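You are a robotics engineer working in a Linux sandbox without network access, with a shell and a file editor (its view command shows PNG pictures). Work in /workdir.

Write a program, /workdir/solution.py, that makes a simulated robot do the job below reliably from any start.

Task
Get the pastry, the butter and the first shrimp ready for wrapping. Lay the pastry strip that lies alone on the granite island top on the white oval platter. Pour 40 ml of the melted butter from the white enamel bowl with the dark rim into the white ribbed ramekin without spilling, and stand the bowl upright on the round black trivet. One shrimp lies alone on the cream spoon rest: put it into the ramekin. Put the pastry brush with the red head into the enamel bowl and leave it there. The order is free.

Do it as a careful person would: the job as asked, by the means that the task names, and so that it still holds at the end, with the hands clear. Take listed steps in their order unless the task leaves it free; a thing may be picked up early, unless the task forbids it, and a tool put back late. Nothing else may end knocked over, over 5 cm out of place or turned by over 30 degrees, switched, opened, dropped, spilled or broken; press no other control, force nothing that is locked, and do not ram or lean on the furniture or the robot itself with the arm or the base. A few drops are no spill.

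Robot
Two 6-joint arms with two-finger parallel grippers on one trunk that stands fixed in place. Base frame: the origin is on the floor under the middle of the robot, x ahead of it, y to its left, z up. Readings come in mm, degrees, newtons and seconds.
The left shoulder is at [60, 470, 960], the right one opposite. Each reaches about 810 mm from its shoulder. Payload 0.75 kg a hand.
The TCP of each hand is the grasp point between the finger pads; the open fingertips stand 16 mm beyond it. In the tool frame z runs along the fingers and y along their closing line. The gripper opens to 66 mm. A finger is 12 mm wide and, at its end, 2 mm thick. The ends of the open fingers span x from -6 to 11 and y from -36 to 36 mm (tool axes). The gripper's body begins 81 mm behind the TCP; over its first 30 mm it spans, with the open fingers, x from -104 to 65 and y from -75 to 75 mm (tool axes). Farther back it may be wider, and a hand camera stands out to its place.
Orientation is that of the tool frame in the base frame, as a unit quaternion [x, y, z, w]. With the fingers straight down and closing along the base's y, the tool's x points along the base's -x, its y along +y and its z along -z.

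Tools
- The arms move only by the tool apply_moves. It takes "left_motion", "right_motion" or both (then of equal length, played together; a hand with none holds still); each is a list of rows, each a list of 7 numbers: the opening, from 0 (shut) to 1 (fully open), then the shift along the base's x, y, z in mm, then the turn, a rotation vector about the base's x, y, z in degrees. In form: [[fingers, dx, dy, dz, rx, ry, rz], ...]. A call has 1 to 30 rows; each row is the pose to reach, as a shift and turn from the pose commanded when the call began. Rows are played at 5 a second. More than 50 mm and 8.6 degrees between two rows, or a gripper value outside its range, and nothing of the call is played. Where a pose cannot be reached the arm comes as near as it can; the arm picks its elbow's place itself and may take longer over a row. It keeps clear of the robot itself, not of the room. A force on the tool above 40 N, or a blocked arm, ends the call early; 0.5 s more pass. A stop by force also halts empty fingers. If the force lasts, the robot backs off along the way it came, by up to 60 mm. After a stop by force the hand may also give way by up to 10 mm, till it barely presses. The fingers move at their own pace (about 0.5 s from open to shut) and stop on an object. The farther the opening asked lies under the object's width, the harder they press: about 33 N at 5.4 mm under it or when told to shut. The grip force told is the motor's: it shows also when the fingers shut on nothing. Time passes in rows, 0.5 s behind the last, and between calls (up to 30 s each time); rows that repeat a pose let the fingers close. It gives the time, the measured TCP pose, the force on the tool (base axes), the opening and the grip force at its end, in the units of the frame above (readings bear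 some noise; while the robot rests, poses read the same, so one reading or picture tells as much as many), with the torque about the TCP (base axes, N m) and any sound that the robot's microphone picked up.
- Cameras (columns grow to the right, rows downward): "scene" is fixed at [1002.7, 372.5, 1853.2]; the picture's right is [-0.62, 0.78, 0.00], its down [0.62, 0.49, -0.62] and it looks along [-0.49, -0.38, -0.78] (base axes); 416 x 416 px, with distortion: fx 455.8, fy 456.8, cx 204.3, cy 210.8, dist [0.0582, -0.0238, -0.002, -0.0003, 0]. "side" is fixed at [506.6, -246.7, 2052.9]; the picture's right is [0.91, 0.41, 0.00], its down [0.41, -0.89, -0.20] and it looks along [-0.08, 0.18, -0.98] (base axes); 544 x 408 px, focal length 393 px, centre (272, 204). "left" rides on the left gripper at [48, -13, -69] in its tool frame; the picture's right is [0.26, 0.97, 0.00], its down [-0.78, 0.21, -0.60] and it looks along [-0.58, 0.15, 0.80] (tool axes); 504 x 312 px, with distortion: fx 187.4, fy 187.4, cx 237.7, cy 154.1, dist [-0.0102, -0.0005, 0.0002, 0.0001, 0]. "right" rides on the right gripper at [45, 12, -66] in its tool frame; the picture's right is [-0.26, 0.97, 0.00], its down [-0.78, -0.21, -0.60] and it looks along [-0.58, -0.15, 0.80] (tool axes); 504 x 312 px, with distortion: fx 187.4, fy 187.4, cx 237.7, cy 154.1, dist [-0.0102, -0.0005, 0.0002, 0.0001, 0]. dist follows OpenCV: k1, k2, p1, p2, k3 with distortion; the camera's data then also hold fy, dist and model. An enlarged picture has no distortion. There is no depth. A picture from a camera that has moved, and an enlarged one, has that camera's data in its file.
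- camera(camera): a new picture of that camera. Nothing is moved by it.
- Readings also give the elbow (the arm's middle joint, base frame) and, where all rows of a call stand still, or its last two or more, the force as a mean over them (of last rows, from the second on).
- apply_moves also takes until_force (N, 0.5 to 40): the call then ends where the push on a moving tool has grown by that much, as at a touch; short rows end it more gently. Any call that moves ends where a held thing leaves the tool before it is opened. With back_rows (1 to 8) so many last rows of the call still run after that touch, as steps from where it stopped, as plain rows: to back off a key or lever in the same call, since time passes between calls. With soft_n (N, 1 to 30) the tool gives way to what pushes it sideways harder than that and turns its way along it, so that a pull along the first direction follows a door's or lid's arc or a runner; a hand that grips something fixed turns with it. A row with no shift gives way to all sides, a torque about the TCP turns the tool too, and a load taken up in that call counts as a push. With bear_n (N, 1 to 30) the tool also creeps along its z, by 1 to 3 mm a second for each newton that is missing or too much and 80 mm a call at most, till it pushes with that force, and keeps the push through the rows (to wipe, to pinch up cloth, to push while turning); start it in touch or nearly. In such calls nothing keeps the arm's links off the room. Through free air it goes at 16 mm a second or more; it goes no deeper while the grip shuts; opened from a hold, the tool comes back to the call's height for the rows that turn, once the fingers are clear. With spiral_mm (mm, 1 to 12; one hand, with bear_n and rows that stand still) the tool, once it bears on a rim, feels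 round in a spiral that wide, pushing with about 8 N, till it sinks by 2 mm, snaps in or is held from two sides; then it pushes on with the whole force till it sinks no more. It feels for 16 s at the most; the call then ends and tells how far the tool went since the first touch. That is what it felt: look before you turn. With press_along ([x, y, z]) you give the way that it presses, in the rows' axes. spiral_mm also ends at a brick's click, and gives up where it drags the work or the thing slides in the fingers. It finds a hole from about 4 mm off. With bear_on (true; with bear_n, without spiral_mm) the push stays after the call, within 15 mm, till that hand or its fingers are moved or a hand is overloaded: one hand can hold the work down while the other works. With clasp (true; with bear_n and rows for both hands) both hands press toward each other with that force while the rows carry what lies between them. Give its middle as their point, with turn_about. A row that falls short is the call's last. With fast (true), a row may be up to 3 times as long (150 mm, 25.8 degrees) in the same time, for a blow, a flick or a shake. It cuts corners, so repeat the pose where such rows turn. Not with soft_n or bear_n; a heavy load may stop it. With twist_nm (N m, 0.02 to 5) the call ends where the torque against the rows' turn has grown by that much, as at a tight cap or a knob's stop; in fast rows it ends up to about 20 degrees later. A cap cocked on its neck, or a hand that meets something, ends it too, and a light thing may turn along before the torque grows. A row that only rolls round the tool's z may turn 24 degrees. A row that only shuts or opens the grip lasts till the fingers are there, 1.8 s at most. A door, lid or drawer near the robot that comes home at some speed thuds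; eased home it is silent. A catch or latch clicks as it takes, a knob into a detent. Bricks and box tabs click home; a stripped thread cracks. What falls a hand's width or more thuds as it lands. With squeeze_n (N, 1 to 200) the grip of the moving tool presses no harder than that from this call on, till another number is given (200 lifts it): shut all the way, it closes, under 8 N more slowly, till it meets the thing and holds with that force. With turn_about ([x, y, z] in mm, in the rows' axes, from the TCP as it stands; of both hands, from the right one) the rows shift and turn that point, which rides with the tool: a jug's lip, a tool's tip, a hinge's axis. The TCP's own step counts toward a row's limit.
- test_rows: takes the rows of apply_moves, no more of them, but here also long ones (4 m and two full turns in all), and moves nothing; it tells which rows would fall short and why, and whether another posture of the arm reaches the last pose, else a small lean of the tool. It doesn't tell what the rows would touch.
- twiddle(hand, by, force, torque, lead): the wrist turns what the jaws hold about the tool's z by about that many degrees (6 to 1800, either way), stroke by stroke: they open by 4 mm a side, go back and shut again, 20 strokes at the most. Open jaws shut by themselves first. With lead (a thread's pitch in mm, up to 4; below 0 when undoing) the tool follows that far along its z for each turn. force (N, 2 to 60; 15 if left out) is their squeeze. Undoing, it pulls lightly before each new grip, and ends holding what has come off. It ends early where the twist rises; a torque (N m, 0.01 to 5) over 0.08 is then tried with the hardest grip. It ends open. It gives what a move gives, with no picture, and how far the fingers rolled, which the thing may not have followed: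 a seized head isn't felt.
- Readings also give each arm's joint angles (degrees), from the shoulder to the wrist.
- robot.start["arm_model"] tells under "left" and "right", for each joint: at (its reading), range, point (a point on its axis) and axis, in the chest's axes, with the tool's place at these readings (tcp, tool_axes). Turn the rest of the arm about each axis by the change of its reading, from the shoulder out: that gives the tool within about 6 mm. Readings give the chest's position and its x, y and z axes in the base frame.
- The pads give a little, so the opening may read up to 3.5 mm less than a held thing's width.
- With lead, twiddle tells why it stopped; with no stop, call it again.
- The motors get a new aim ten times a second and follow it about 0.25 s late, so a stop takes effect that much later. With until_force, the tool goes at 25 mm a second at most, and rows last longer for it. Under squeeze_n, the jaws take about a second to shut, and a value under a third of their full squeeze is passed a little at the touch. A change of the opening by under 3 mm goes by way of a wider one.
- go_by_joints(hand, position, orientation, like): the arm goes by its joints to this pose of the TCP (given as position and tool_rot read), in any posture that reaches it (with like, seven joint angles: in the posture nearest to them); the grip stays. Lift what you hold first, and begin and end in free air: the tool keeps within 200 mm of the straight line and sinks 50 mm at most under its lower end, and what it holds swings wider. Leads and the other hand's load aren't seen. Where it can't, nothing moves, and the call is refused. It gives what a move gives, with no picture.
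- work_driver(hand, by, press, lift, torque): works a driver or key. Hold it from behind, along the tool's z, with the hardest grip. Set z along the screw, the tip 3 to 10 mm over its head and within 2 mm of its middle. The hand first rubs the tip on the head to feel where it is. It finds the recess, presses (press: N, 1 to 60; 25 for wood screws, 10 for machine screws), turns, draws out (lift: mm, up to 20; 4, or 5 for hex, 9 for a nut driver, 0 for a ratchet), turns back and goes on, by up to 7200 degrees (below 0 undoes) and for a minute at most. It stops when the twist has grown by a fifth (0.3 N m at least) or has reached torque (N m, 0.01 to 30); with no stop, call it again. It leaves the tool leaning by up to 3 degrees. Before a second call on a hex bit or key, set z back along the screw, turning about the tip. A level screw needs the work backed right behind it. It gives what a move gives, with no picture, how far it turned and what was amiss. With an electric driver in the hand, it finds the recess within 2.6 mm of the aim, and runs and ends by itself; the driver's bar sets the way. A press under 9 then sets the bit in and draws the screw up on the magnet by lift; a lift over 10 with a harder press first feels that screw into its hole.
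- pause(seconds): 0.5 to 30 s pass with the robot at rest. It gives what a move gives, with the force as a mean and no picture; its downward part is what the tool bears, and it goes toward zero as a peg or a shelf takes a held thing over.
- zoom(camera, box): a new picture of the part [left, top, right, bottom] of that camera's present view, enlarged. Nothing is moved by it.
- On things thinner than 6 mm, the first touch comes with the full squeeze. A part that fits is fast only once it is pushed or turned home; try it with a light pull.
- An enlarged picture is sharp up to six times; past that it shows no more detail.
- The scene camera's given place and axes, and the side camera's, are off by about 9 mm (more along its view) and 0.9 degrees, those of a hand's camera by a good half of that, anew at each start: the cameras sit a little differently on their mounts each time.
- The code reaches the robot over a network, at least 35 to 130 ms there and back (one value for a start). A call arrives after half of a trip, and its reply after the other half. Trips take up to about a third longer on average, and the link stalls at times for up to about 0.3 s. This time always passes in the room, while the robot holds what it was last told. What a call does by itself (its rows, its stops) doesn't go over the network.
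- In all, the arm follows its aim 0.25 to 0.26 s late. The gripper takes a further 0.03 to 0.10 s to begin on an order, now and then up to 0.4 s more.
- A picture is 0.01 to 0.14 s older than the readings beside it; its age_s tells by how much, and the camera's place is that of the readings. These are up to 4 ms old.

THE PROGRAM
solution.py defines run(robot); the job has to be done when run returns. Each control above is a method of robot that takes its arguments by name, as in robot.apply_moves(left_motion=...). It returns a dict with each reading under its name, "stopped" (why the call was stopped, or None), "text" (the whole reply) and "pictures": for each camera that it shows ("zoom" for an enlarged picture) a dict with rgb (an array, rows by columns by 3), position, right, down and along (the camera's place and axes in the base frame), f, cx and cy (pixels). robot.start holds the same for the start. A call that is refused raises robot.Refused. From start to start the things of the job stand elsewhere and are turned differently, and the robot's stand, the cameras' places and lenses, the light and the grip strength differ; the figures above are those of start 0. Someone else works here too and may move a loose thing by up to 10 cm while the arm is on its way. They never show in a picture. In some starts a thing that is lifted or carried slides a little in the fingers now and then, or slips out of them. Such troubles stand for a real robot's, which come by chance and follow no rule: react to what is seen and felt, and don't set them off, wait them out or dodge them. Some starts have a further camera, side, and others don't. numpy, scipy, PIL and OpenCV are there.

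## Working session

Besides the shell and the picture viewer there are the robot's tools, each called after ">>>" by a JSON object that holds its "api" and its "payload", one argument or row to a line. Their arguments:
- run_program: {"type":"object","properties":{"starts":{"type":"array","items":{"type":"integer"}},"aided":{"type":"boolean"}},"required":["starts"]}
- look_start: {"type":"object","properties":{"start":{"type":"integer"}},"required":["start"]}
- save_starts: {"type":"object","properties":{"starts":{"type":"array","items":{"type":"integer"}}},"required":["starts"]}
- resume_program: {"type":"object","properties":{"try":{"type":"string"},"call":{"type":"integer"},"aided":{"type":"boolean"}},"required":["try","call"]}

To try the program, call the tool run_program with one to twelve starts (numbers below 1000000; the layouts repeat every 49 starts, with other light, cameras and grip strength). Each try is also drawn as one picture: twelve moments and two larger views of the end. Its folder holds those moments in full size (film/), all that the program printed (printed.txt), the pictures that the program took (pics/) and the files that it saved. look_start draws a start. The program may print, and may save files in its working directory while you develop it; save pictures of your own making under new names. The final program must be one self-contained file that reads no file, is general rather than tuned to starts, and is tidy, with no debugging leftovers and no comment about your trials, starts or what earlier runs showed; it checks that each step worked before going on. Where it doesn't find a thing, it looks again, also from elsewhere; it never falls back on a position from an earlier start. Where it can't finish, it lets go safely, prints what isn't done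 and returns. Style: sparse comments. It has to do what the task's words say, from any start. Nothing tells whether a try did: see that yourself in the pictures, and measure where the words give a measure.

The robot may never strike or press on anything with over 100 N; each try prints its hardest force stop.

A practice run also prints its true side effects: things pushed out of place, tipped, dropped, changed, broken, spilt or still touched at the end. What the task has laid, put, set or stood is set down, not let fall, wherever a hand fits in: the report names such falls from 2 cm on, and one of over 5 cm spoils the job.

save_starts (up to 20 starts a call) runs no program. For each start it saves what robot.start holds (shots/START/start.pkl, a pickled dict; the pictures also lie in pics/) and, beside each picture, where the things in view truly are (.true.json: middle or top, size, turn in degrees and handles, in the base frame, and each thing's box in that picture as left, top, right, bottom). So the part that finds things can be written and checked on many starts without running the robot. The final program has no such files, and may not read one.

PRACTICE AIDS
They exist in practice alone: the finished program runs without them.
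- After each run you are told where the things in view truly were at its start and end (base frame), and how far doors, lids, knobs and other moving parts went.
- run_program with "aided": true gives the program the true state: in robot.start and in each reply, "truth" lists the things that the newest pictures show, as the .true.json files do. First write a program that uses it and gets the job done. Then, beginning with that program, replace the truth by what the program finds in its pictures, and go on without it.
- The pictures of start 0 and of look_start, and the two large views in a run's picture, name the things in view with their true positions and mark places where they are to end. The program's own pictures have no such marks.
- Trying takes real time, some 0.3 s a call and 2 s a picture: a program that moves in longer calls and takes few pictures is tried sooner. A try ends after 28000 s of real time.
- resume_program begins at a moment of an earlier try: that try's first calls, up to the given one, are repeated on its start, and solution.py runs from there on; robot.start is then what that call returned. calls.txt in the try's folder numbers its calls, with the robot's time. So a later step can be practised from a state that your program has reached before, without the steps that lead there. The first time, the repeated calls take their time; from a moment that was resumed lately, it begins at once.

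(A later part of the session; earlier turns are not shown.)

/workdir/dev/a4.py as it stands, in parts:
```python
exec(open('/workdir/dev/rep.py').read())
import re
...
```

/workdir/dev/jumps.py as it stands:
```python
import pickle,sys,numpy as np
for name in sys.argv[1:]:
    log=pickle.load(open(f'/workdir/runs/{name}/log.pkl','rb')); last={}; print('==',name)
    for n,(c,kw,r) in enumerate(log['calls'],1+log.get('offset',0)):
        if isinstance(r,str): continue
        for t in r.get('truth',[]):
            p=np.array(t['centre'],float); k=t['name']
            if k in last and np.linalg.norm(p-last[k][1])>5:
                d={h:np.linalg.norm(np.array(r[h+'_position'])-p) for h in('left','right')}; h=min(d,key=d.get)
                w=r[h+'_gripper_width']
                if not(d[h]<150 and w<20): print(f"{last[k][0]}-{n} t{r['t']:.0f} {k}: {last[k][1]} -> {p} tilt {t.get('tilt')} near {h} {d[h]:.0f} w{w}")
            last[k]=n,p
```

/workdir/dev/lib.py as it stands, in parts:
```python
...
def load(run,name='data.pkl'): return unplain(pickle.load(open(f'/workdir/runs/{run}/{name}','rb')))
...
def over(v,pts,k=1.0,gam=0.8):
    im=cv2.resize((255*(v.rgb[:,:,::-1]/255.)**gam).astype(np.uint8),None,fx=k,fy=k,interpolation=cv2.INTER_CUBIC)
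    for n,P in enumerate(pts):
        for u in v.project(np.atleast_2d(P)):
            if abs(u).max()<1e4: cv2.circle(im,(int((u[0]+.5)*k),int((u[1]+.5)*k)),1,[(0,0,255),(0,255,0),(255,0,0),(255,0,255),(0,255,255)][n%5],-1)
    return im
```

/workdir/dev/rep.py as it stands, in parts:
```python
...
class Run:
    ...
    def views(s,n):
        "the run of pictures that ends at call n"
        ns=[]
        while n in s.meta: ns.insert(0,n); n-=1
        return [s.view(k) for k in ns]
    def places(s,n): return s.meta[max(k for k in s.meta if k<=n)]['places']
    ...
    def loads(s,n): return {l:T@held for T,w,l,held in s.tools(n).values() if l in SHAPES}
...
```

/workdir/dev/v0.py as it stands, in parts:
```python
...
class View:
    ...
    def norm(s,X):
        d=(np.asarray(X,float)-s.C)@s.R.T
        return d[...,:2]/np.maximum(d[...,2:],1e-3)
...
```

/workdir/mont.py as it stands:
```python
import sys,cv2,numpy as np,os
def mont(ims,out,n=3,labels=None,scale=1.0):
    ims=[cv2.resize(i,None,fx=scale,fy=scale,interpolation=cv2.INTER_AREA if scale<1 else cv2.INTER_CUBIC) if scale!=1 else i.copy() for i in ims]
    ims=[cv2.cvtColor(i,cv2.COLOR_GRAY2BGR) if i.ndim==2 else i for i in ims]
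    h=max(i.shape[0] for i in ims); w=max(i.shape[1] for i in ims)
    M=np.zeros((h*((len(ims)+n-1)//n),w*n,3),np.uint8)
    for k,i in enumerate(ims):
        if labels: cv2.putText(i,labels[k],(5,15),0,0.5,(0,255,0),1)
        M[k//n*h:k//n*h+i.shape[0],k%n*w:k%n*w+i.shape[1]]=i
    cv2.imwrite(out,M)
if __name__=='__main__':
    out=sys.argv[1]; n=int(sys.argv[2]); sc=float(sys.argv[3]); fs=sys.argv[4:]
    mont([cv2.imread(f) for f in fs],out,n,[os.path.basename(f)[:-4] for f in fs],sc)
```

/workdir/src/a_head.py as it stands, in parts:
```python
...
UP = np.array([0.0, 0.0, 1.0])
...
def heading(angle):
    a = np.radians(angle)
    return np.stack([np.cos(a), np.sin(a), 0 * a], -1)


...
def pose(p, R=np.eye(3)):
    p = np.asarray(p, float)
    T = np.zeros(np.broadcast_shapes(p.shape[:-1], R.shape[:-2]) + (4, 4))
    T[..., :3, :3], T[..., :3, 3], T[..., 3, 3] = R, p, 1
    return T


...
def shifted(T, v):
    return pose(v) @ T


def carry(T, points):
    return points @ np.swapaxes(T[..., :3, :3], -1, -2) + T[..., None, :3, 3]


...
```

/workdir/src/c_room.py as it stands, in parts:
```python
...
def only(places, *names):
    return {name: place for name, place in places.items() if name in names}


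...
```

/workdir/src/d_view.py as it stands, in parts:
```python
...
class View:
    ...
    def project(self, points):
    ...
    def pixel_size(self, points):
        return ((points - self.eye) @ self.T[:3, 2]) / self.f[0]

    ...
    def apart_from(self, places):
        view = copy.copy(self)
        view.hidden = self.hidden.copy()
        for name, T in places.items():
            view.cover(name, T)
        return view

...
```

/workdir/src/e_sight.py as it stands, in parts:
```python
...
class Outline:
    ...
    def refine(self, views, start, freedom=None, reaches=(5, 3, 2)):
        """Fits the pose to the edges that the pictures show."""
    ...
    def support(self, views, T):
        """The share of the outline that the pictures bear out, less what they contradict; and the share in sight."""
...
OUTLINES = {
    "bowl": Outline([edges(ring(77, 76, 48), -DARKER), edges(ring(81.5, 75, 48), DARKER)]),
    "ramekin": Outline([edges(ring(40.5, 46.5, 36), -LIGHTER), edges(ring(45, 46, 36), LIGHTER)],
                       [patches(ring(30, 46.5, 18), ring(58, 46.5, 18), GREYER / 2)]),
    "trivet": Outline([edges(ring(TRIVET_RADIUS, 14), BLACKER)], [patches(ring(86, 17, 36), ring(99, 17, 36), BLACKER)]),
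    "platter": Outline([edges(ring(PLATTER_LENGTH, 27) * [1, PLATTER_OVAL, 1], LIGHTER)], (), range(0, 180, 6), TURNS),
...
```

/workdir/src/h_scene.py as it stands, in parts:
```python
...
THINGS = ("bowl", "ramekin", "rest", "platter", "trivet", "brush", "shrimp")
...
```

```bash
cd /workdir && ls runs/010_start5 runs/009_start5; grep -E "strip|shut|drag|lift|laid" runs/010_start5/printed.txt | head -20 | cut -c1-220; grep -E "shut" runs/0{09,10}_start*/printed.txt runs/00[56]*/printed.txt | cut -c1-220; python3 - <<'EOF'
exec(open('/workdir/dev/lib.py').read())
D=load('010_start5'); print({k:len(v) for k,v in D['views'].items()})
ims=[];lab=[]
for k in ('strip at','drag','lift25','lift60','lift110','over','down30','laid'):
    for v in D['views'].get(k,[]): ims.append(cv2.resize(v.rgb[:,:,::-1],None,fx=380/v.rgb.shape[1],fy=380/v.rgb.shape[1])); lab.append(k+' '+v.name)
mont(ims,'/tmp/a.png',4,lab)
EOF
```

```text
runs/009_start5:
calls.txt
data.pkl
film
film.png
pics
printed.txt
solution.py

runs/010_start5:
calls.txt
data.pkl
film
film.png
pics
printed.txt
solution.py
strip [ 0.52 -0.09 -0.85] 6.229967897188556
strip pre  t=45.7 err [-0.69 -0.43 -0.27] [-0.14 -0.27  0.17] e [-0.06 -0.51 -0.11  0.12 -0.22  0.04] w 50.0 F [-6.9, 6.4, 1.9] q [-47.  20.  88.  25.  45. -55.]
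strip True t=51.5 err [-0.08 -1.51  2.54] [-0.48  0.22  0.13] e [ 0.06 -0.39 -0.41  0.19 -0.18 -0.09] w 50.0 F [-12.3, 12.8, -1.5] q [-47.  23.  87.  24.  46. -54.]
shut       t=56.1 err [ 0.93 -1.36  2.59] [-0.21  0.06 -0.03] e [ 0.06 -0.49 -0.31  0.09 -0.18 -0.19] w 2.0 F [-6.5, 6.0, -0.3] q [-47.  23.  87.  24.  46. -54.]
drag       t=60.1 err [ 0.13 -1.06  0.88] [-0.35  0.05  0.07] e [-0.12 -2.38  0.11  0.34 -0.14 -0.18] w 1.9 F [12.4, -13.0, -1.6] q [-51.  17.  98.  27.  45. -61.]
drag [{'name': 'kataifi pastry strip', 'centre': [481.0, 111.0, 920.0], 'corners': [[593.0, 108.0, 917.0], [377.0, 134.0, 916.0], [367.0, 113.0, 919.0], [587.0, 77.0, 914.0]], 'top_z': 929.0}]
lift       t=62.6 err [-0.71  0.6  -0.93] [-0.3  -0.13  0.13] e [-0.12 -2.2  -1.21 -0.23  0.55  0.63] w 1.9 F [0.0, 0.0, -8.6] q [-51.  15.  96.  26.  48. -59.]
lift25 [{'name': 'kataifi pastry strip', 'centre': [478.0, 112.0, 935.0], 'corners': [[588.0, 109.0, 917.0], [377.0, 135.0, 941.0], [367.0, 115.0, 945.0], [582.0, 77.0, 914.0]], 'top_z': 954.0}]
lift       t=65.2 err [-1.32 -0.56  1.85] [ 0.09  0.15 -0.15] e [-0.02 -2.24 -0.8   0.11 -0.12  0.15] w 1.9 F [1.0, 0.5, -8.9] q [-52.  13.  91.  23.  54. -55.]
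lift60 [{'name': 'kataifi pastry strip', 'centre': [472.0, 111.0, 960.0], 'corners': [[571.0, 111.0, 914.0], [376.0, 134.0, 977.0], [366.0, 114.0, 981.0], [567.0, 79.0, 914.0]], 'top_z': 990.0}]
lift       t=68.5 err [ 0.63 -0.56  1.13] [0.06 0.02 0.06] e [ 0.15 -2.52 -0.28  0.12 -0.38  0.06] w 1.9 F [5.8, -7.5, -2.4] q [-51.  12.  83.  21.  62. -50.]
lift110 [{'name': 'kataifi pastry strip', 'centre': [464.0, 111.0, 998.0], 'corners': [[535.0, 102.0, 921.0], [378.0, 134.0, 1025.0], [368.0, 113.0, 1030.0], [533.0, 79.0, 925.0]], 'top_z': 1040.0}]
laid       t=86.5 err [1.41 0.69 2.03] [-0.38 -0.56 -0.09] e [-0.07 -0.06 -0.79 -0.04  0.01 -0.36] w 2.0 F [-19.7, 0.9, -0.1] q [ -5.  29.  76. -37.  70.  89.]
laid [{'name': 'kataifi pastry strip', 'centre': [560.0, 256.0, 926.0], 'corners': [[572.0, 155.0, 923.0], [561.0, 356.0, 927.0], [538.0, 361.0, 931.0], [540.0, 158.0, 923.0]], 'top_z': 933.0}]
shut       t=121.7 err [0.41 2.35 0.99] [ 0.21 -0.01  0.19] e [-0.06  0.55  0.05  0.44  0.3  -0.54] w 0.0 F [-0.1, -0.5, 11.0] q [-25.  51.  47. -47.  46.  29.]
shrimp shut [{'name': 'peeled shrimp', 'centre': [630.0, 37.0, 935.0], 'corners': [[653.0, 50.0, 936.0], [633.0, 69.0, 921.0], [600.0, 25.0, 929.0], [629.0, 17.0, 939.0]], 'top_z': 948.0}]
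lifted     t=125.5 err [-2.86  4.   70.39] [-1.75 -4.96  0.25] e [ 0.04 -2.8  -0.35 -0.66  0.    0.36] w 0.0 F [14.9, -5.1, -3.0] q [-25.  44.  47. -46.  47.  28.]
shut       t=166.6 err [ 2.18 -1.26  2.64] [ 0.2  -0.58 -0.07] e [-0.05 -0.31 -0.79  0.2   0.42 -0.01] w 0.0 F [6.5, 2.0, 5.8] q [  4.  38.  58.  -3.  68. -94.]
runs/009_start0/printed.txt:shut       t=57.0 err [-0.25  1.29 -0.24] [ 0.12 -0.09 -0.01] e [ 0.06 -0.45  0.02  0.01 -0.01 -0.08] w 5.8 F [-3.7, -1.6, 4.0] q [  22.   28.   75.  -22.   38. -123.]
runs/009_start5/printed.txt:shut       t=56.9 err [-0.8   0.52  3.77] [ 0.68 -0.37 -0.59] e [-0.22 -1.84 -0.04  0.42 -0.01 -1.01] w 5.7 F [12.5, 8.3, 0.4] q [  31.   14.   98.  -22.   28. -130.]
runs/009_start8/printed.txt:shut       t=53.9 err [-1.17  0.66 -0.07] [ 0.59  0.2  -0.2 ] e [ 0.07 -0.24 -0.14 -0.11 -0.04 -0.57] w 4.8 F [-0.6, -0.9, 7.3] q [  29.    9.  105.  -30.   29. -117.]
runs/010_start0/printed.txt:shut       t=54.5 err [-0.87 -0.17 -1.44] [ 0.09  0.36 -0.39] e [ 0.05 -0.45 -0.08  0.13  0.11  0.01] w 14.2 F [1.3, -3.4, 7.0] q [-44.  30.  76.  24.  48. -46.]
runs/010_start4/printed.txt:shut       t=54.4 err [ 2.77 -1.41  4.69] [-0.37 -0.32  0.71] e [-0.01 -0.47 -0.34  0.16 -0.19  0.15] w 0.0 F [-2.9, 6.3, 1.8] q [-61.  34.  70.  32.  58. -64.]
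runs/010_start4/printed.txt:shut       t=122.4 err [-0.65  1.9  -2.02] [ 0.15 -0.09  0.31] e [-0.3  -0.3  -0.32  0.08 -0.09 -0.06] w 14.0 F [-7.4, -6.3, 2.2] q [ 40.  45.  49. -12.  54.   3.]
runs/010_start4/printed.txt:shrimp shut [{'name': 'peeled shrimp', 'centre': [583.0, -70.0, 933.0], 'corners': [[608.0, -65.0, 937.0], [590.0, -34.0, 931.0], [554.0, -87.0, 927.0], [577.0, -92.0, 931.0]], 'top_z': 946.0}
runs/010_start4/printed.txt:shut       t=164.6 err [-1.06  0.75 -2.7 ] [ 0.05  0.02 -0.15] e [-0.09 -0.36 -0.57 -0.04  0.24 -0.33] w 16.1 F [-11.8, -0.7, -0.5] q [ 4. 12. 99. -2. 68. -2.]
runs/010_start5/printed.txt:shut       t=56.1 err [ 0.93 -1.36  2.59] [-0.21  0.06 -0.03] e [ 0.06 -0.49 -0.31  0.09 -0.18 -0.19] w 2.0 F [-6.5, 6.0, -0.3] q [-47.  23.  87.  24.  46. -54.]
runs/010_start5/printed.txt:shut       t=121.7 err [0.41 2.35 0.99] [ 0.21 -0.01  0.19] e [-0.06  0.55  0.05  0.44  0.3  -0.54] w 0.0 F [-0.1, -0.5, 11.0] q [-25.  51.  47. -47.  46.  29.]
runs/010_start5/printed.txt:shrimp shut [{'name': 'peeled shrimp', 'centre': [630.0, 37.0, 935.0], 'corners': [[653.0, 50.0, 936.0], [633.0, 69.0, 921.0], [600.0, 25.0, 929.0], [629.0, 17.0, 939.0]], 'top_z': 948.0}]
runs/010_start5/printed.txt:shut       t=166.6 err [ 2.18 -1.26  2.64] [ 0.2  -0.58 -0.07] e [-0.05 -0.31 -0.79  0.2   0.42 -0.01] w 0.0 F [6.5, 2.0, 5.8] q [  4.  38.  58.  -3.  68. -94.]
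runs/010_start8/printed.txt:shut       t=54.4 err [ 2.09 -0.58  1.89] [-0.01 -0.35  0.38] e [-0.1  -0.52 -0.24  0.31 -0.14 -0.11] w 2.6 F [-2.0, 1.3, 2.1] q [-52.  31.  75.  29.  54. -58.]
runs/010_start8/printed.txt:shut       t=114.3 err [ 1.9  -0.98  7.78] [ 0.88 -0.32 -0.62] e [-0.07 -0.38 -0.12 -0.35 -0.05  0.26] w 0.6 F [-4.1, -0.9, 5.1] q [ 32.  52.  41.  31.  38. -50.]
runs/010_start8/printed.txt:shrimp shut [{'name': 'peeled shrimp', 'centre': [636.0, -20.0, 934.0], 'corners': [[656.0, -4.0, 937.0], [642.0, 18.0, 935.0], [608.0, -39.0, 929.0], [631.0, -45.0, 932.0]], 'top_z': 943.0}]
runs/010_start8/printed.txt:shut       t=153.2 err [ 1.53 -0.12  1.56] [ 0.17 -0.21 -0.2 ] e [-0.11 -0.28 -0.58  0.05  0.12 -0.03] w 16.3 F [1.7, 1.4, 4.3] q [13. 23. 82.  7. 80. 32.]
{'strip at': 3, 'drag': 2, 'lift25': 3, 'lift60': 3, 'lift110': 3, 'over': 2, 'down60': 1, 'down30': 1, 'down10': 1, 'laid': 2, 'shrimp at': 3, 'shrimp shut': 3, 'shrimp up': 3, 'put': 2, 'put2': 2, 'brush at': 3, 'brush up': 3, 'brush in': 2, 'brush let': 2, 'end': 2}
```

View /tmp/a.png

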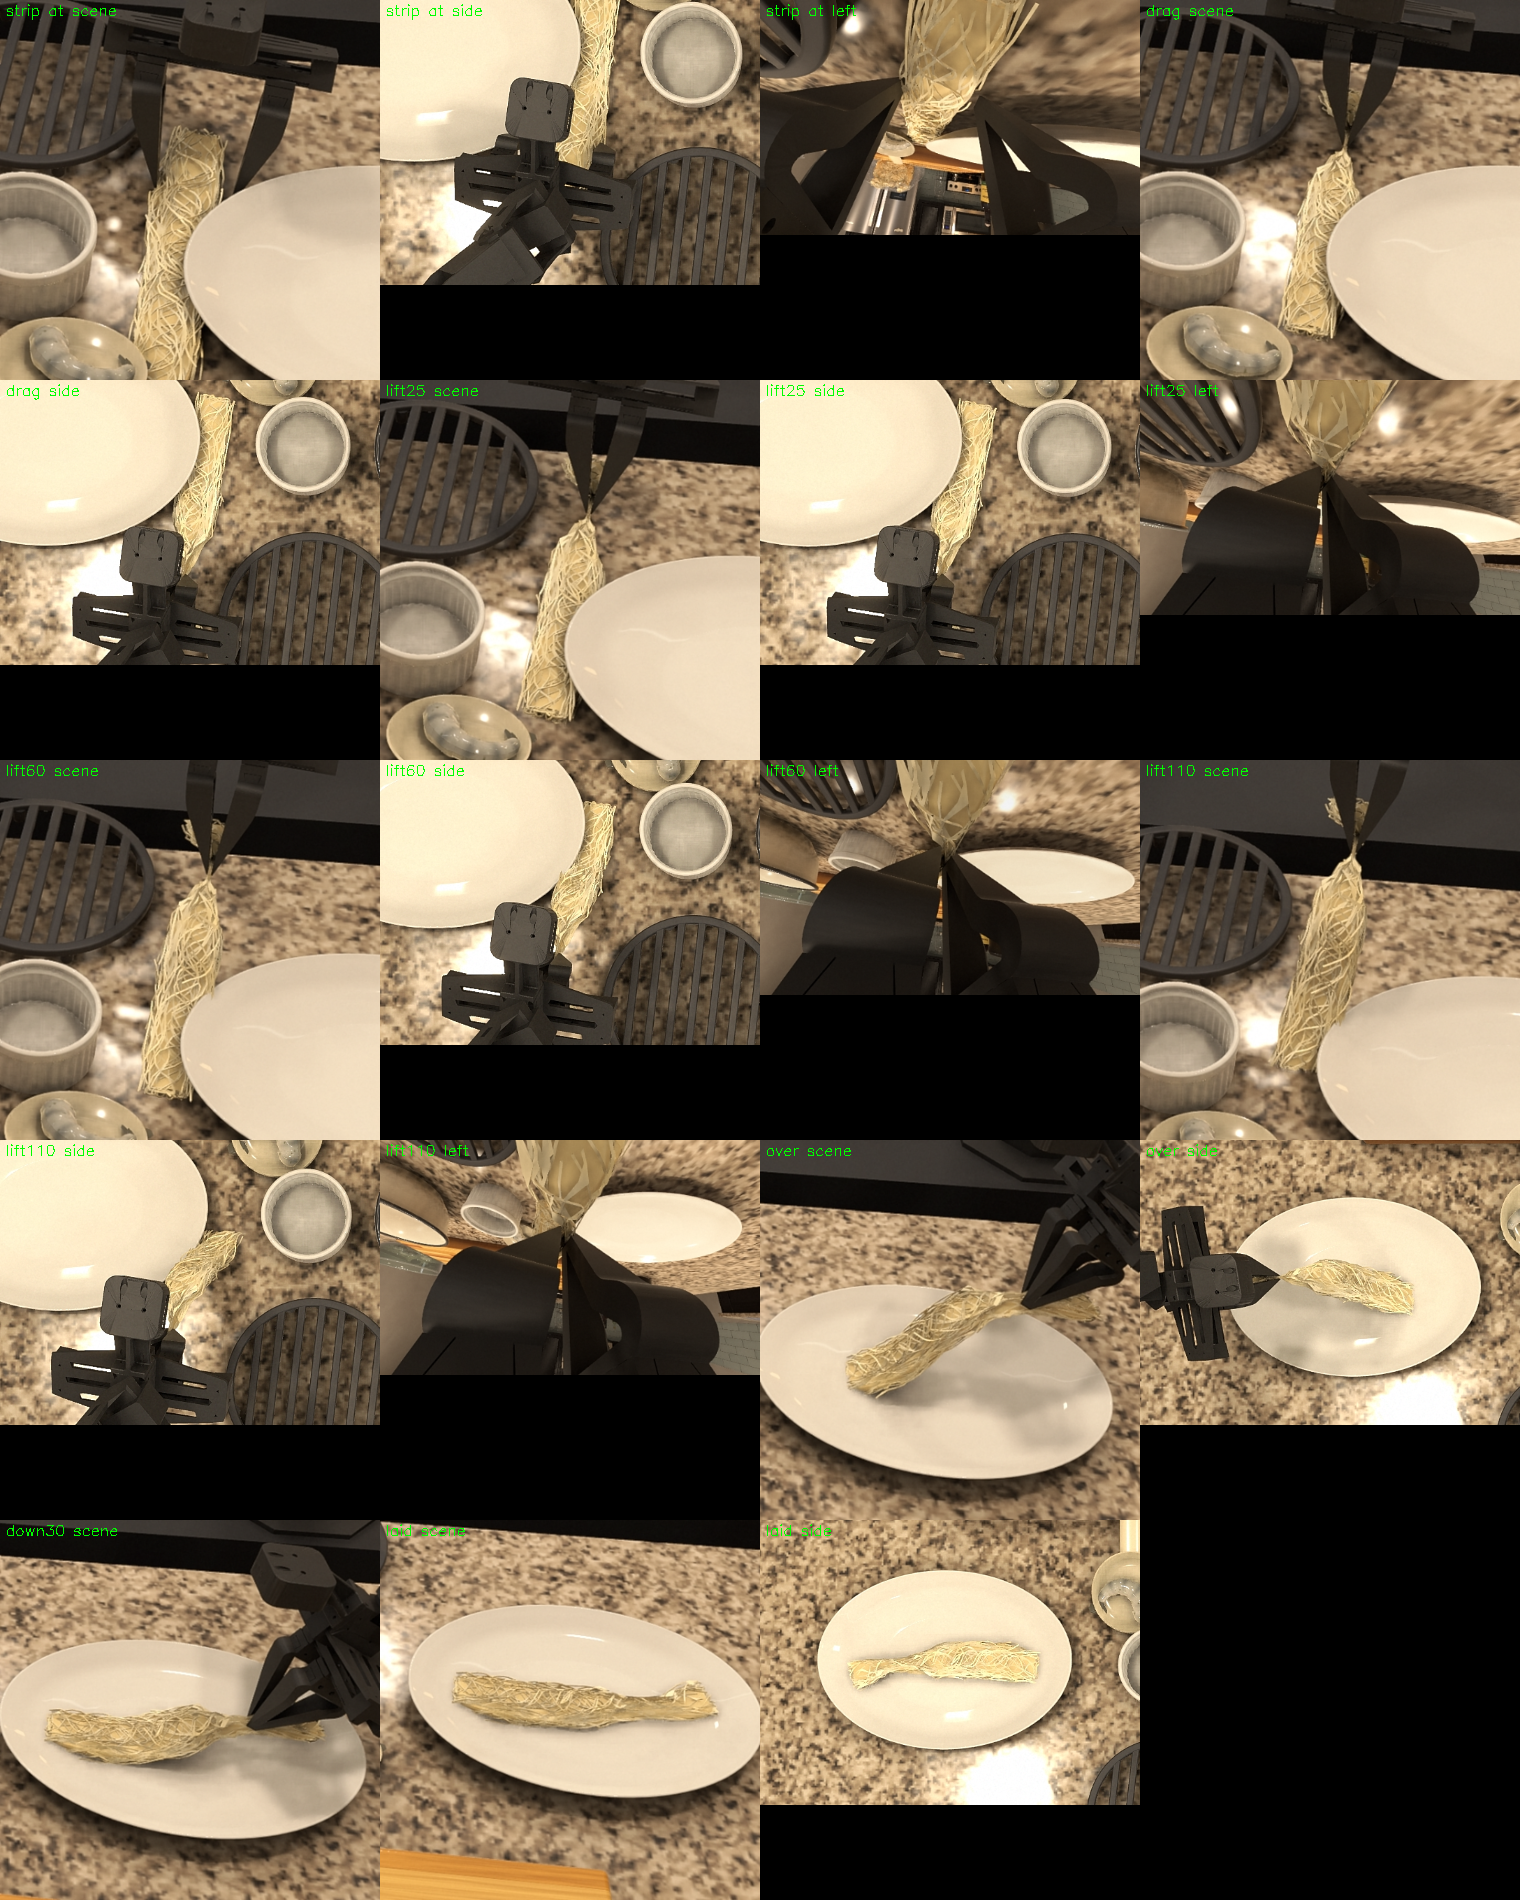

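```bash
cd /workdir && sed -i "s/if isinstance(r,str): continue/if isinstance(r,str): continue\n        if 'left_position' in r: rd=r/; s/np.array(r\[h+/np.array(rd[h+/; s/w=r\[h/w=rd[h/; s/t{r\['t'\]/t{rd['t']/; s/p=np.array(t\['centre'\],float); k=t\['name'\]/p=np.array(t['centre'],float); k=t['name']\n            if p[0]>760: continue/; s/last={};/last={}; rd=log['start'];/" dev/jumps.py && python3 dev/jumps.py 012_start{1,3,4,5,6,8} | cut -c1-150
```

```text
== 012_start1
174-175 t220 kataifi pastry strip: [463.  99. 964.] -> [432.  61. 932.] tilt None near left 208 w11.3
175-176 t226 kataifi pastry strip: [432.  61. 932.] -> [421.  71. 926.] tilt None near right 295 w66.0
1245-1246 t1273 peeled shrimp: [509.  -5. 939.] -> [509.  -6. 934.] tilt None near left 29 w23.8
1309-1310 t1349 pastry brush: [ 356.  -77. 1008.] -> [356. -76. 999.] tilt 35 near right 66 w34.1
== 012_start3
189-190 t232 kataifi pastry strip: [516.  46. 922.] -> [449.  51. 919.] tilt None near left 245 w11.3
889-890 t1032 peeled shrimp: [ 568. -144.  953.] -> [ 567. -145.  930.] tilt None near right 37 w23.5
1343-1344 t1380 peeled shrimp: [ 577. -141.  934.] -> [ 581. -136.  930.] tilt None near right 57 w30.0
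== 012_start4
750-751 t939 peeled shrimp: [ 495. -114.  943.] -> [ 495. -113.  930.] tilt None near right 25 w24.2
== 012_start5
675-676 t807 peeled shrimp: [643.  39. 970.] -> [635.  35. 933.] tilt None near left 64 w30.5
1043-1044 t1182 pastry brush: [ 422.  -39. 1011.] -> [ 424.  -39. 1002.] tilt 37 near right 50 w33.9
== 012_start6
90-91 t123 kataifi pastry strip: [577.  50. 921.] -> [435.  90. 919.] tilt None near left 245 w11.5
338-339 t431 kataifi pastry strip: [386. 109. 923.] -> [253. 103.  29.] tilt None near left 1013 w12.0
339-340 t434 kataifi pastry strip: [253. 103.  29.] -> [252. 112.   6.] tilt None near left 1128 w12.0
815-816 t954 peeled shrimp: [ 656. -172.  948.] -> [ 657. -175.  930.] tilt None near right 31 w23.7
== 012_start8
207-208 t285 kataifi pastry strip: [491.  48. 919.] -> [468.  46. 919.] tilt None near right 328 w65.9
308-309 t413 kataifi pastry strip: [468.  44. 919.] -> [436.  40. 919.] tilt None near right 323 w65.9
1098-1099 t1171 ramekin: [556. -54. 971.] -> [549. -54. 937.] tilt 0 near right 70 w29.4
```

```bash
cd /workdir && for s in 3 6 8 1; do echo == $s; cut -c1-200 runs/012_start$s/printed.txt | awk '/put_shrimp/{f=1} f' | grep -E "FAILED|> take|> put\(|move_ram|set_fingers\((left|right) 0|inspect\((shrimp|ramekin)|search\(ramekin|STOP" | sed -E 's/ q\[.*//; s/views:[a-z,]*//' | head -34; done
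```

```text
== 3
[707 811.0]    inspect(ramekin) -> <[553.1 -46.3 914. ] x0 z0/0> (0.75, 1.00) TRUE [550.0, -50.0, 937.0] -90.0 0 
[728 821.8]    inspect(shrimp) -> <[637.5 -10.7 933.2] x5 z17/-179> (0.77, 1.00) TRUE [634.0, -17.0, 932.0]   
[728 821.8]    > move_ramekin([   0. -100.    0.])
[733 833.2]      inspect(ramekin) -> <[553.  -46.5 914. ] x0 z0/0> (0.75, 1.00) TRUE [550.0, -50.0, 937.0] -90.0 0 
[733 833.2]      > take(ramekin Plan(-2.3 right <[578.1 -80.4 959.5] x-150 z148/30> | <[553.  -46.5 914. ] x0 z0/0>))
[748 856.7]        FAILED in approach the shrimp has moved
[768 876.2]    inspect(ramekin) -> <[553.1 -46.3 914. ] x0 z0/0> (0.75, 1.00) TRUE [550.0, -50.0, 937.0] -90.0 0 
[778 883.8]    inspect(shrimp) -> <[637.2 -10.8 933.1] x5 z17/-179> (0.78, 1.00) TRUE [634.0, -17.0, 932.0]   
[778 883.8]    > move_ramekin([   0. -100.    0.])
[783 893.8]      inspect(ramekin) -> <[553.  -46.4 914. ] x0 z0/0> (0.75, 1.00) TRUE [550.0, -50.0, 937.0] -90.0 0 
[783 893.8]      > take(ramekin Plan(-2.3 right <[578.1 -80.4 959.5] x-150 z148/30> | <[553.  -46.4 914. ] x0 z0/0>))
[804 920.0]        set_fingers(right 0 200) -> None <[577.5 -79.2 957.9] x-151 z148/30> w4.8
[804 920.0]      > put(right Plan(0.0 right <[ 577.5 -179.2  957.9] x-151 z148/30> | <[ 553.  -146.4  914. ] x0 z0/0>) 30.00)
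[834 949.5]    inspect(ramekin) -> <[ 560.  -144.3  914. ] x0 z0/0> (0.80, 1.00) TRUE [556.0, -148.0, 937.0] -97.0 0 
[846 963.6]    inspect(shrimp) -> <[637.3 -10.8 933.2] x4 z17/-179> (0.81, 1.00) TRUE [634.0, -17.0, 932.0]   
[846 963.6]    > take(shrimp Plan(-1.6 right <[631.9 -23.6 943.5] x-135 z123/27> | <[638.4 -10.2 933.5] x-4 z17/-179>))
[869 996.1]      set_fingers(right 0 5) -> None <[632.7 -23.1 942.5] x-135 z123/27> w14.6
[869 996.1]    > put(right Plan(-3.2 right <[ 570.6 -141.   965.3] x-53 z147/64> | <[ 566.8 -137.9  949.3] x75 z36/165>) 24)
[896 1038.9]  > move_ramekin([ -0. 100.  -0.])
[901 1042.2]    inspect(ramekin) -> <[ 560.2 -144.3  914. ] x0 z0/0> (0.84, 1.00) TRUE [556.0, -148.0, 937.0] -97.0 0 
[901 1042.2]    > take(ramekin Plan(-2.6 right <[ 585.3 -178.3  959.5] x-150 z148/30> | <[ 560.2 -144.3  914. ] x0 z0/0>))
[925 1070.8]      set_fingers(right 0 200) -> None <[ 585.  -175.1  958.4] x-150 z148/31> w6.2
[925 1070.8]    > put(right Plan(0.0 right <[585.  -75.1 958.4] x-150 z148/31> | <[560.2 -44.3 914. ] x0 z0/0>) 30.00)
[943 1087.4]      FAILED in put something is in the hand's way
[957 1095.5]  > move_ramekin([ -0. 100.  -0.])
[968 1095.5]    search(ramekin ) -> ()  
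[1019 1139.6]    search(ramekin ) -> ()  4s
[1019 1139.6]    FAILED in inspect the ramekin cannot be found
[1033 1151.2]  > move_ramekin([ -0. 100.  -0.])
[1044 1151.2]    search(ramekin ) -> ()  
[1095 1195.5]    search(ramekin ) -> ()  4s
[1095 1195.5]    FAILED in inspect the ramekin cannot be found
[1109 1205.8]  > move_ramekin([ -0. 100.  -0.])
[1120 1205.8]    search(ramekin ) -> ()  
== 6
[605 699.4]    inspect(ramekin) -> <[604.2 -43.3 914. ] x0 z0/0> (0.70, 1.00) TRUE [600.0, -50.0, 937.0] -90.0 0 
[624 709.1]    inspect(shrimp) -> <[688.9  -7.3 933.2] x7 z17/180> (0.64, 1.00) TRUE [684.0, -17.0, 932.0]   
[624 709.1]    > move_ramekin([  32.4 -120.7    0. ])
[629 715.8]      inspect(ramekin) -> <[604.4 -43.1 914. ] x0 z0/0> (0.70, 1.00) TRUE [600.0, -50.0, 937.0] -90.0 0 
[629 715.8]      > take(ramekin Plan(-4.5 right <[630.8 -76.3 962.5] x-150 z136/30> | <[604.4 -43.1 914. ] x0 z0/0>))
[651 741.8]        set_fingers(right 0 200) -> None <[630.4 -77.7 960.9] x-150 z136/31> w5.3
[651 741.8]      > put(right Plan(0.0 right <[ 662.8 -198.4  960.9] x-150 z136/31> | <[ 636.7 -163.8  914. ] x0 z0/0>) 30.00)
[677 776.5]    inspect(ramekin) -> <[ 643.9 -164.6  914. ] x0 z0/0> (0.79, 1.00) TRUE [638.0, -172.0, 937.0] -98.0 0 
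[687 784.1]    inspect(shrimp) -> <[688.   -7.9 932.9] x5 z17/180> (0.64, 1.00) TRUE [684.0, -17.0, 932.0]   
[687 784.1]    > take(shrimp Plan(-8.4 right <[673.  -27.4 942.1] x-120 z122/36> | <[682.6  -7.  931.3] x30 z17/180>))
[694 798.3]      FAILED in approach the shrimp has moved
[712 817.4]    inspect(ramekin) -> <[ 644.  -164.5  914. ] x0 z0/0> (0.76, 1.00) TRUE [638.0, -172.0, 937.0] -98.0 0 
[722 825.7]    inspect(shrimp) -> <[688.2  -7.9 933. ] x4 z17/180> (0.64, 1.00) TRUE [684.0, -17.0, 932.0]   
[722 825.7]    > take(shrimp Plan(-8.1 right <[678.3 -24.8 941.6] x-123 z122/34> | <[685.5  -8.3 932.2] x21 z17/180>))
[737 849.8]      FAILED in approach the shrimp has moved
[756 871.2]    inspect(ramekin) -> <[ 643.9 -164.4  914. ] x0 z0/0> (0.77, 1.00) TRUE [638.0, -172.0, 937.0] -98.0 0 
[766 879.2]    inspect(shrimp) -> <[688.3  -8.2 933. ] x3 z17/180> (0.64, 1.00) TRUE [684.0, -17.0, 932.0]   
[766 879.2]    > take(shrimp Plan(-8.6 right <[672.6 -27.2 942. ] x-122 z122/34> | <[682.9  -7.1 931.4] x28 z17/180>))
[790 914.8]      set_fingers(right 0 5) -> None <[674.5 -28.6 940.4] x-123 z122/34> w15.0
[790 914.8]    > put(right Plan(-4.0 right <[ 651.6 -173.7  970.8] x-90 z142/27> | <[ 652.9 -160.6  949.8] x53 z38/130>) 24)
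[822 961.7]  > move_ramekin([-32.4 120.7  -0. ])
[827 965.1]    inspect(ramekin) -> <[ 643.8 -164.7  914. ] x0 z0/0> (0.86, 1.00) TRUE [638.0, -172.0, 937.0] -98.0 0 
[827 965.1]    > take(ramekin Plan(-4.7 right <[ 664.  -202.   962.5] x-160 z136/20> | <[ 643.8 -164.7  914. ] x0 z0/0>))
[851 994.3]      set_fingers(right 0 200) -> None <[ 663.9 -199.1  960.8] x-159 z136/21> w5.3
[851 994.3]    > put(right Plan(0.0 right <[631.6 -78.3 960.8] x-159 z136/21> | <[611.5 -44.  914. ] x0 z0/0>) 30.00)
[870 1013.5]      FAILED in put something is in the hand's way
[882 1021.4]  > move_ramekin([-32.4 120.7  -0. ])
[891 1021.4]    search(ramekin ) -> ((<[756.9 357.1 914. ] x0 z0/0>, 0.31))  
[947 1074.1]    search(ramekin ) -> ()  4s
[947 1074.1]    FAILED in inspect the ramekin cannot be found
[959 1083.2]  > move_ramekin([-32.4 120.7  -0. ])
[968 1083.2]    search(ramekin ) -> ((<[757.  357.1 914. ] x0 z0/0>, 0.31))  
[1023 1136.7]    search(ramekin ) -> ()  4s
[1023 1136.7]    FAILED in inspect the ramekin cannot be found
== 8
[616 726.1]    inspect(ramekin) -> <[550.4 -55.6 914. ] x0 z0/0> (0.73, 1.00) TRUE [550.0, -50.0, 937.0] -90.0 0 
[636 735.1]    inspect(shrimp) -> <[634.8 -21.8 933.1] x2 z17/-180> (0.75, 1.00) TRUE [634.0, -17.0, 932.0]   
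[636 735.1]    > move_ramekin([   0. -100.    0.])
[641 746.1]      inspect(ramekin) -> <[550.3 -55.7 914. ] x0 z0/0> (0.72, 1.00) TRUE [550.0, -50.0, 937.0] -90.0 0 
[641 746.1]      > take(ramekin Plan(-1.8 right <[568.6 -93.7 956.5] x-160 z152/20> | <[550.3 -55.7 914. ] x0 z0/0>))
[668 783.3]        set_fingers(right 0 200) -> None <[569.7 -93.5 956.7] x-160 z152/20> w5.8
[668 783.3]      > put(right Plan(0.0 right <[ 569.7 -193.5  956.7] x-160 z152/20> | <[ 550.3 -155.7  914. ] x0 z0/0>) 30.00)
[671 789.5]        STOPPED stopped in row 11 (right hand): the held thing left the tool; the commanded pose is now the measured one {'left': ([1.5, -2.2, 1.1], [55.9, 21.5, 0.0, 55.7, -5.2, 52.2, 161.
[671 789.5]        FAILED in approach stopped in row 11 (right hand): the held thing left the tool; the commanded pose is now the measured one
[685 803.7]    search(ramekin ) -> ((<[551.6 -62.1 914. ] x0 z0/0>, 0.73), (<[647.2 -22.2 914. ] x0 z0/0>, 0.43))  
[690 811.9]    inspect(ramekin) -> <[551.6 -62.  914. ] x0 z0/0> (0.76, 1.00) TRUE [551.0, -57.0, 937.0] -94.0 0 
[700 819.8]    inspect(shrimp) -> <[639.8 -20.  934.5] x-0 z17/-180> (0.79, 1.00) TRUE [639.0, -15.0, 933.0]   
[700 819.8]    > move_ramekin([   0. -100.    0.])
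[705 831.1]      inspect(ramekin) -> <[551.7 -62.  914. ] x0 z0/0> (0.72, 1.00) TRUE [551.0, -57.0, 937.0] -94.0 0 
[705 831.1]      > take(ramekin Plan(-1.7 right <[ 570.  -100.   956.5] x-160 z152/20> | <[551.7 -62.  914. ] x0 z0/0>))
[725 856.2]        set_fingers(right 0 200) -> None <[567.9 -99.7 958.2] x-160 z152/20> w5.4
[725 856.2]      > put(right Plan(0.0 right <[ 567.9 -199.7  958.2] x-160 z152/20> | <[ 551.7 -162.   914. ] x0 z0/0>) 30.00)
[742 885.6]        FAILED in put something is in the hand's way
[765 889.8]    search(ramekin ) -> ((<[647.3 -22.2 914. ] x0 z0/0>, 0.46))  
[821 941.2]    search(ramekin ) -> ((<[647.4 -22.1 914. ] x0 z0/0>, 0.34))  4s
[827 950.4]    FAILED in inspect the ramekin cannot be found
[850 958.5]    search(ramekin ) -> ((<[647.4 -22.4 914. ] x0 z0/0>, 0.44))  
[906 1009.7]    search(ramekin ) -> ((<[647.6 -22.3 914. ] x0 z0/0>, 0.34))  4s
[912 1019.0]    FAILED in inspect the ramekin cannot be found
[935 1027.2]    search(ramekin ) -> ((<[647.4 -22.5 914. ] x0 z0/0>, 0.45))  
[991 1077.5]    search(ramekin ) -> ((<[647.5 -22.4 914. ] x0 z0/0>, 0.35))  4s
[997 1086.4]    FAILED in inspect the ramekin cannot be found
[1020 1094.6]    search(ramekin ) -> ((<[647.4 -22.5 914. ] x0 z0/0>, 0.45))  
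[1076 1145.3]    search(ramekin ) -> ((<[647.6 -22.4 914. ] x0 z0/0>, 0.35))  4s
[1082 1154.3]    FAILED in inspect the ramekin cannot be found
[1110 1182.5]    > take(brush Plan(0.0 right <[ 478.4 -355.9  935. ] x-24 z180/-24> | <[ 533.5 -380.8  914. ] x-24 z0/0>) 12.00)
[1135 1215.6]      set_fingers(right 0 200) -> None <[ 480.2 -351.8  929.3] x-24 z179/167> w16.6
[1139 1218.0]    > put(right Plan(0.0 right <[ 282.  -122.4 1047. ] x1 z142/167> | <[ 320.  -124.1  995.6] x0 z34/0>) 34)
== 1
[1128 1128.6]    inspect(ramekin) -> <[501.3  -3.5 914. ] x0 z0/0> (0.77, 1.00) TRUE [500.0, 0.0, 937.0] -90.0 0 
[1154 1142.8]    inspect(shrimp) -> <[586.6  29.4 933. ] x2 z17/177> (0.80, 1.00) TRUE [584.0, 33.0, 932.0]   
[1154 1142.8]    > take(shrimp Plan(-2.9 left <[593.8  47.5 944.8] x-93 z138/-61> | <[588.8  26.3 933.7] x18 z17/177>))
[1170 1173.3]      FAILED in approach the shrimp has moved
[1187 1196.6]    inspect(ramekin) -> <[502.2  -3.4 914. ] x0 z0/0> (0.76, 1.00) TRUE [500.0, 0.0, 937.0] -90.0 0 
[1197 1204.8]    inspect(shrimp) -> <[586.2  30.  932.9] x3 z17/177> (0.62, 1.00) TRUE [584.0, 33.0, 932.0]   
[1197 1204.8]    > take(shrimp Plan(-2.4 left <[593.   48.4 944.6] x-91 z137/-60> | <[588.6  26.9 933.6] x20 z17/177>))
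[1222 1248.3]      set_fingers(left 0 5) -> None <[592.6  46.5 941.4] x-91 z137/-60> w9.1
[1222 1248.3]    > put(left Plan(-5.0 left <[514.8  -4.1 966.7] x-130 z151/-46> | <[506.5 -12.2 948.7] x-31 z42/-166>) 24)
[1263 1293.8]    > take(brush Plan(-0.0 right <[ 581.2 -284.5  935.9] x-166 z174/14> | <[ 524.2 -298.8  914. ] x-166 z0/0>) 12.00)
[1285 1320.4]      set_fingers(right 0 200) -> None <[ 580.4 -285.5  929.9] x-166 z175/15> w16.1
[1289 1322.8]    > put(right Plan(0.0 right <[ 376.4 -116.5 1044.6] x119 z141/-47> | <[358.6 -81.  995.6] x120 z34/120>) 34)
```

```bash
cd /workdir && cat > dev/a5.py <<'EOF'
exec(open('/workdir/dev/rep.py').read())
import re,collections
rng=np.random.default_rng(0)
res=collections.defaultdict(list)
class S: pass
def clear(name,views,P,loads):
    taller = only(P, *THINGS[:THINGS.index(name)]) if name in ("trivet", "brush") else {}
    return [v.apart_from({**taller, **loads}) for v in views]
for run in sys.argv[1:]:
    r=Run(run); seen=set()
    L=[(int(m.group(1)),m.group(2)) for m in re.finditer(r'\[ *(\d+) [^\]]*\] +stays\((\w+) views:(?:sc,)?(?:ri,)?(?:le,)?(?:si)?\)',open(r.dir+'/printed.txt').read())]
    cnt=collections.Counter()
    for n,name in L[::-1]:
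        if n not in r.meta: continue
        P=r.places(n)
        if name not in P or len(r.views(n))<2: continue
        key=name+('+' if name=='bowl' and P[name][2,3]>920 else '')
        cnt[key]+=1
        if cnt[key]>14 or cnt[key]%2: continue
        V=clear(name,r.views(n)[-4:],P,r.loads(n)); O=OUTLINES[name]
        def ev(place):
            T=O.refine(V,place); s,w=O.support(V,T); return s/max(w,.01),w,np.linalg.norm(carry(T,O.points)-carry(place,O.points),axis=1).mean()
        a=ev(P[name]); res[key].append((0,*a,run,n))
        for d in (12,25,60): res[key].append((d,*ev(shifted(P[name],d*heading(rng.uniform(0,360)))),run,n))
pickle.dump(dict(res),open('/tmp/stay.pkl','wb'))
for k,v in res.items():
    print(k)
    for d in (0,12,25,60):
        x=np.array([e[1:4] for e in v if e[0]==d and e[2]>.35]); 
        print('  ',d,len(x),'ratio',np.percentile(x[:,0],[0,10,50,90,100]),'shift',np.percentile(x[:,2],[0,50,90,100]), 'worst',min((e for e in v if e[0]==0),key=lambda e:e[1])[4:] if d==0 else '')
EOF
time python3 dev/a5.py 012_start{1,3,4,5,6,8}
```

```text
trivet
   0 35 ratio [0.35 0.62 0.8  0.91 0.94] shift [0.15 0.79 1.56 2.05] worst ('012_start5', 623)
   12 35 ratio [0.26 0.62 0.79 0.91 0.94] shift [ 3.45 11.69 12.67 12.82] worst 
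   25 35 ratio [-0.03  0.04  0.15  0.61  0.86] shift [ 0.49  4.46 22.12 24.01] worst 
   60 30 ratio [-0.05 -0.03  0.05  0.12  0.15] shift [ 0.62  4.85 32.63 58.32] worst 
bowl+
   0 15 ratio [0.42 0.49 0.57 0.68 0.69] shift [0.23 0.92 1.31 1.33] worst ('012_start6', 1395)
   12 15 ratio [-0.09 -0.03  0.12  0.47  0.58] shift [ 2.    7.14  9.98 10.76] worst 
   25 15 ratio [-0.05  0.01  0.04  0.1   0.11] shift [0.42 3.54 4.21 6.48] worst 
   60 15 ratio [-0.04 -0.02  0.01  0.07  0.11] shift [1.32 2.89 6.12 8.22] worst 
brush
   0 16 ratio [0.57 0.7  0.85 0.93 0.96] shift [0.32 1.54 2.04 2.44] worst ('012_start4', 411)
   12 16 ratio [0.34 0.41 0.64 0.89 0.97] shift [ 1.48  7.72 10.36 12.14] worst 
   25 16 ratio [-0.17 -0.11  0.08  0.51  0.62] shift [2.28 4.62 7.72 8.2 ] worst 
   60 16 ratio [-0.05 -0.02  0.    0.11  0.14] shift [ 0.64  5.65 17.56 36.22] worst 
platter
   0 38 ratio [0.74 0.77 0.92 0.97 0.99] shift [0.18 1.81 4.31 4.66] worst ('012_start3', 180)
   12 38 ratio [-0.13  0.06  0.36  0.91  0.98] shift [ 4.93 11.11 19.59 24.58] worst 
   25 38 ratio [-0.18 -0.05  0.06  0.29  0.45] shift [ 2.97  9.79 33.94 68.14] worst 
   60 38 ratio [-0.11 -0.06  0.07  0.15  0.28] shift [ 1.5   8.82 18.24 40.18] worst 
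rest
   0 26 ratio [0.79 0.81 0.87 0.95 0.99] shift [0.1  0.71 2.12 3.36] worst ('012_start3', 791)
   12 26 ratio [-0.02  0.08  0.24  0.69  0.83] shift [ 0.87  4.37  8.5  11.49] worst 
   25 26 ratio [-0.1  -0.08  0.    0.1   0.13] shift [0.62 3.24 5.22 5.69] worst 
   60 26 ratio [-0.09  0.01  0.07  0.12  0.21] shift [0.78 3.56 6.24 9.57] worst 
ramekin
   0 38 ratio [0.56 0.74 0.84 0.98 1.  ] shift [0.04 0.33 0.73 0.95] worst ('012_start6', 645)
   12 38 ratio [-0.1   0.02  0.09  0.21  0.24] shift [0.58 2.66 4.52 7.4 ] worst 
   25 38 ratio [-0.08 -0.01  0.06  0.12  0.14] shift [0.21 1.81 3.21 3.98] worst 
   60 38 ratio [-0.08 -0.02  0.04  0.11  0.16] shift [0.47 1.89 3.17 5.36] worst 
shrimp
   0 16 ratio [0.74 0.81 0.85 0.92 0.95] shift [0.52 1.15 1.45 1.75] worst ('012_start6', 645)
   12 16 ratio [-0.01  0.14  0.47  0.68  0.8 ] shift [ 3.    5.3   8.6  14.26] worst 
   25 16 ratio [-0.16 -0.13  0.01  0.2   0.23] shift [3.33 5.37 8.38 9.  ] worst 
   60 16 ratio [-0.08 -0.05  0.03  0.11  0.17] shift [1.57 3.84 5.88 9.3 ] worst 
bowl
   0 7 ratio [0.31 0.45 0.66 0.78 0.82] shift [0.16 0.35 0.73 0.79] worst ('012_start5', 640)
   12 7 ratio [-0.08 -0.06  0.05  0.37  0.51] shift [1.48 6.15 8.79 9.57] worst 
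   25 7 ratio [-0.05 -0.03  0.02  0.07  0.07] shift [1.1  2.35 4.97 6.25] worst 
   60 7 ratio [-0.01 -0.    0.05  0.07  0.08] shift [1.61 3.08 5.46 8.77] worst 
real	0m29.495s
user	0m29.010s
sys	0m0.444s
```

```bash
cd /workdir && cat > dev/a6.py <<'EOF'
exec(open('/workdir/dev/rep.py').read())
r=Run('012_start5'); ims=[];lab=[]
T=pose([378.4,-3.5,932]); O=OUTLINES['bowl']
for n in (491,750):
  for v in r.views(n):
    s=O.support([v],T)
    if s[1]>.3:
        u=v.project(T[:3,3]+70*UP); h=int(100/v.pixel_size(T[:3,3]+70*UP)); k=330/(2*h)
        im=over(v,[carry(T,O.points)[::2]],k); im=cv2.getRectSubPix(im,(330,330),tuple(map(float,(u+.5)*k))); ims.append(im); lab.append(f'{v.name} {s[0]:.2f} {s[1]:.2f} {v.pixel_size(T[:3,3]):.1f}')
mont(ims,'/tmp/a.png',4,lab)
EOF
python3 dev/a6.py
```

```text
(no output)
```

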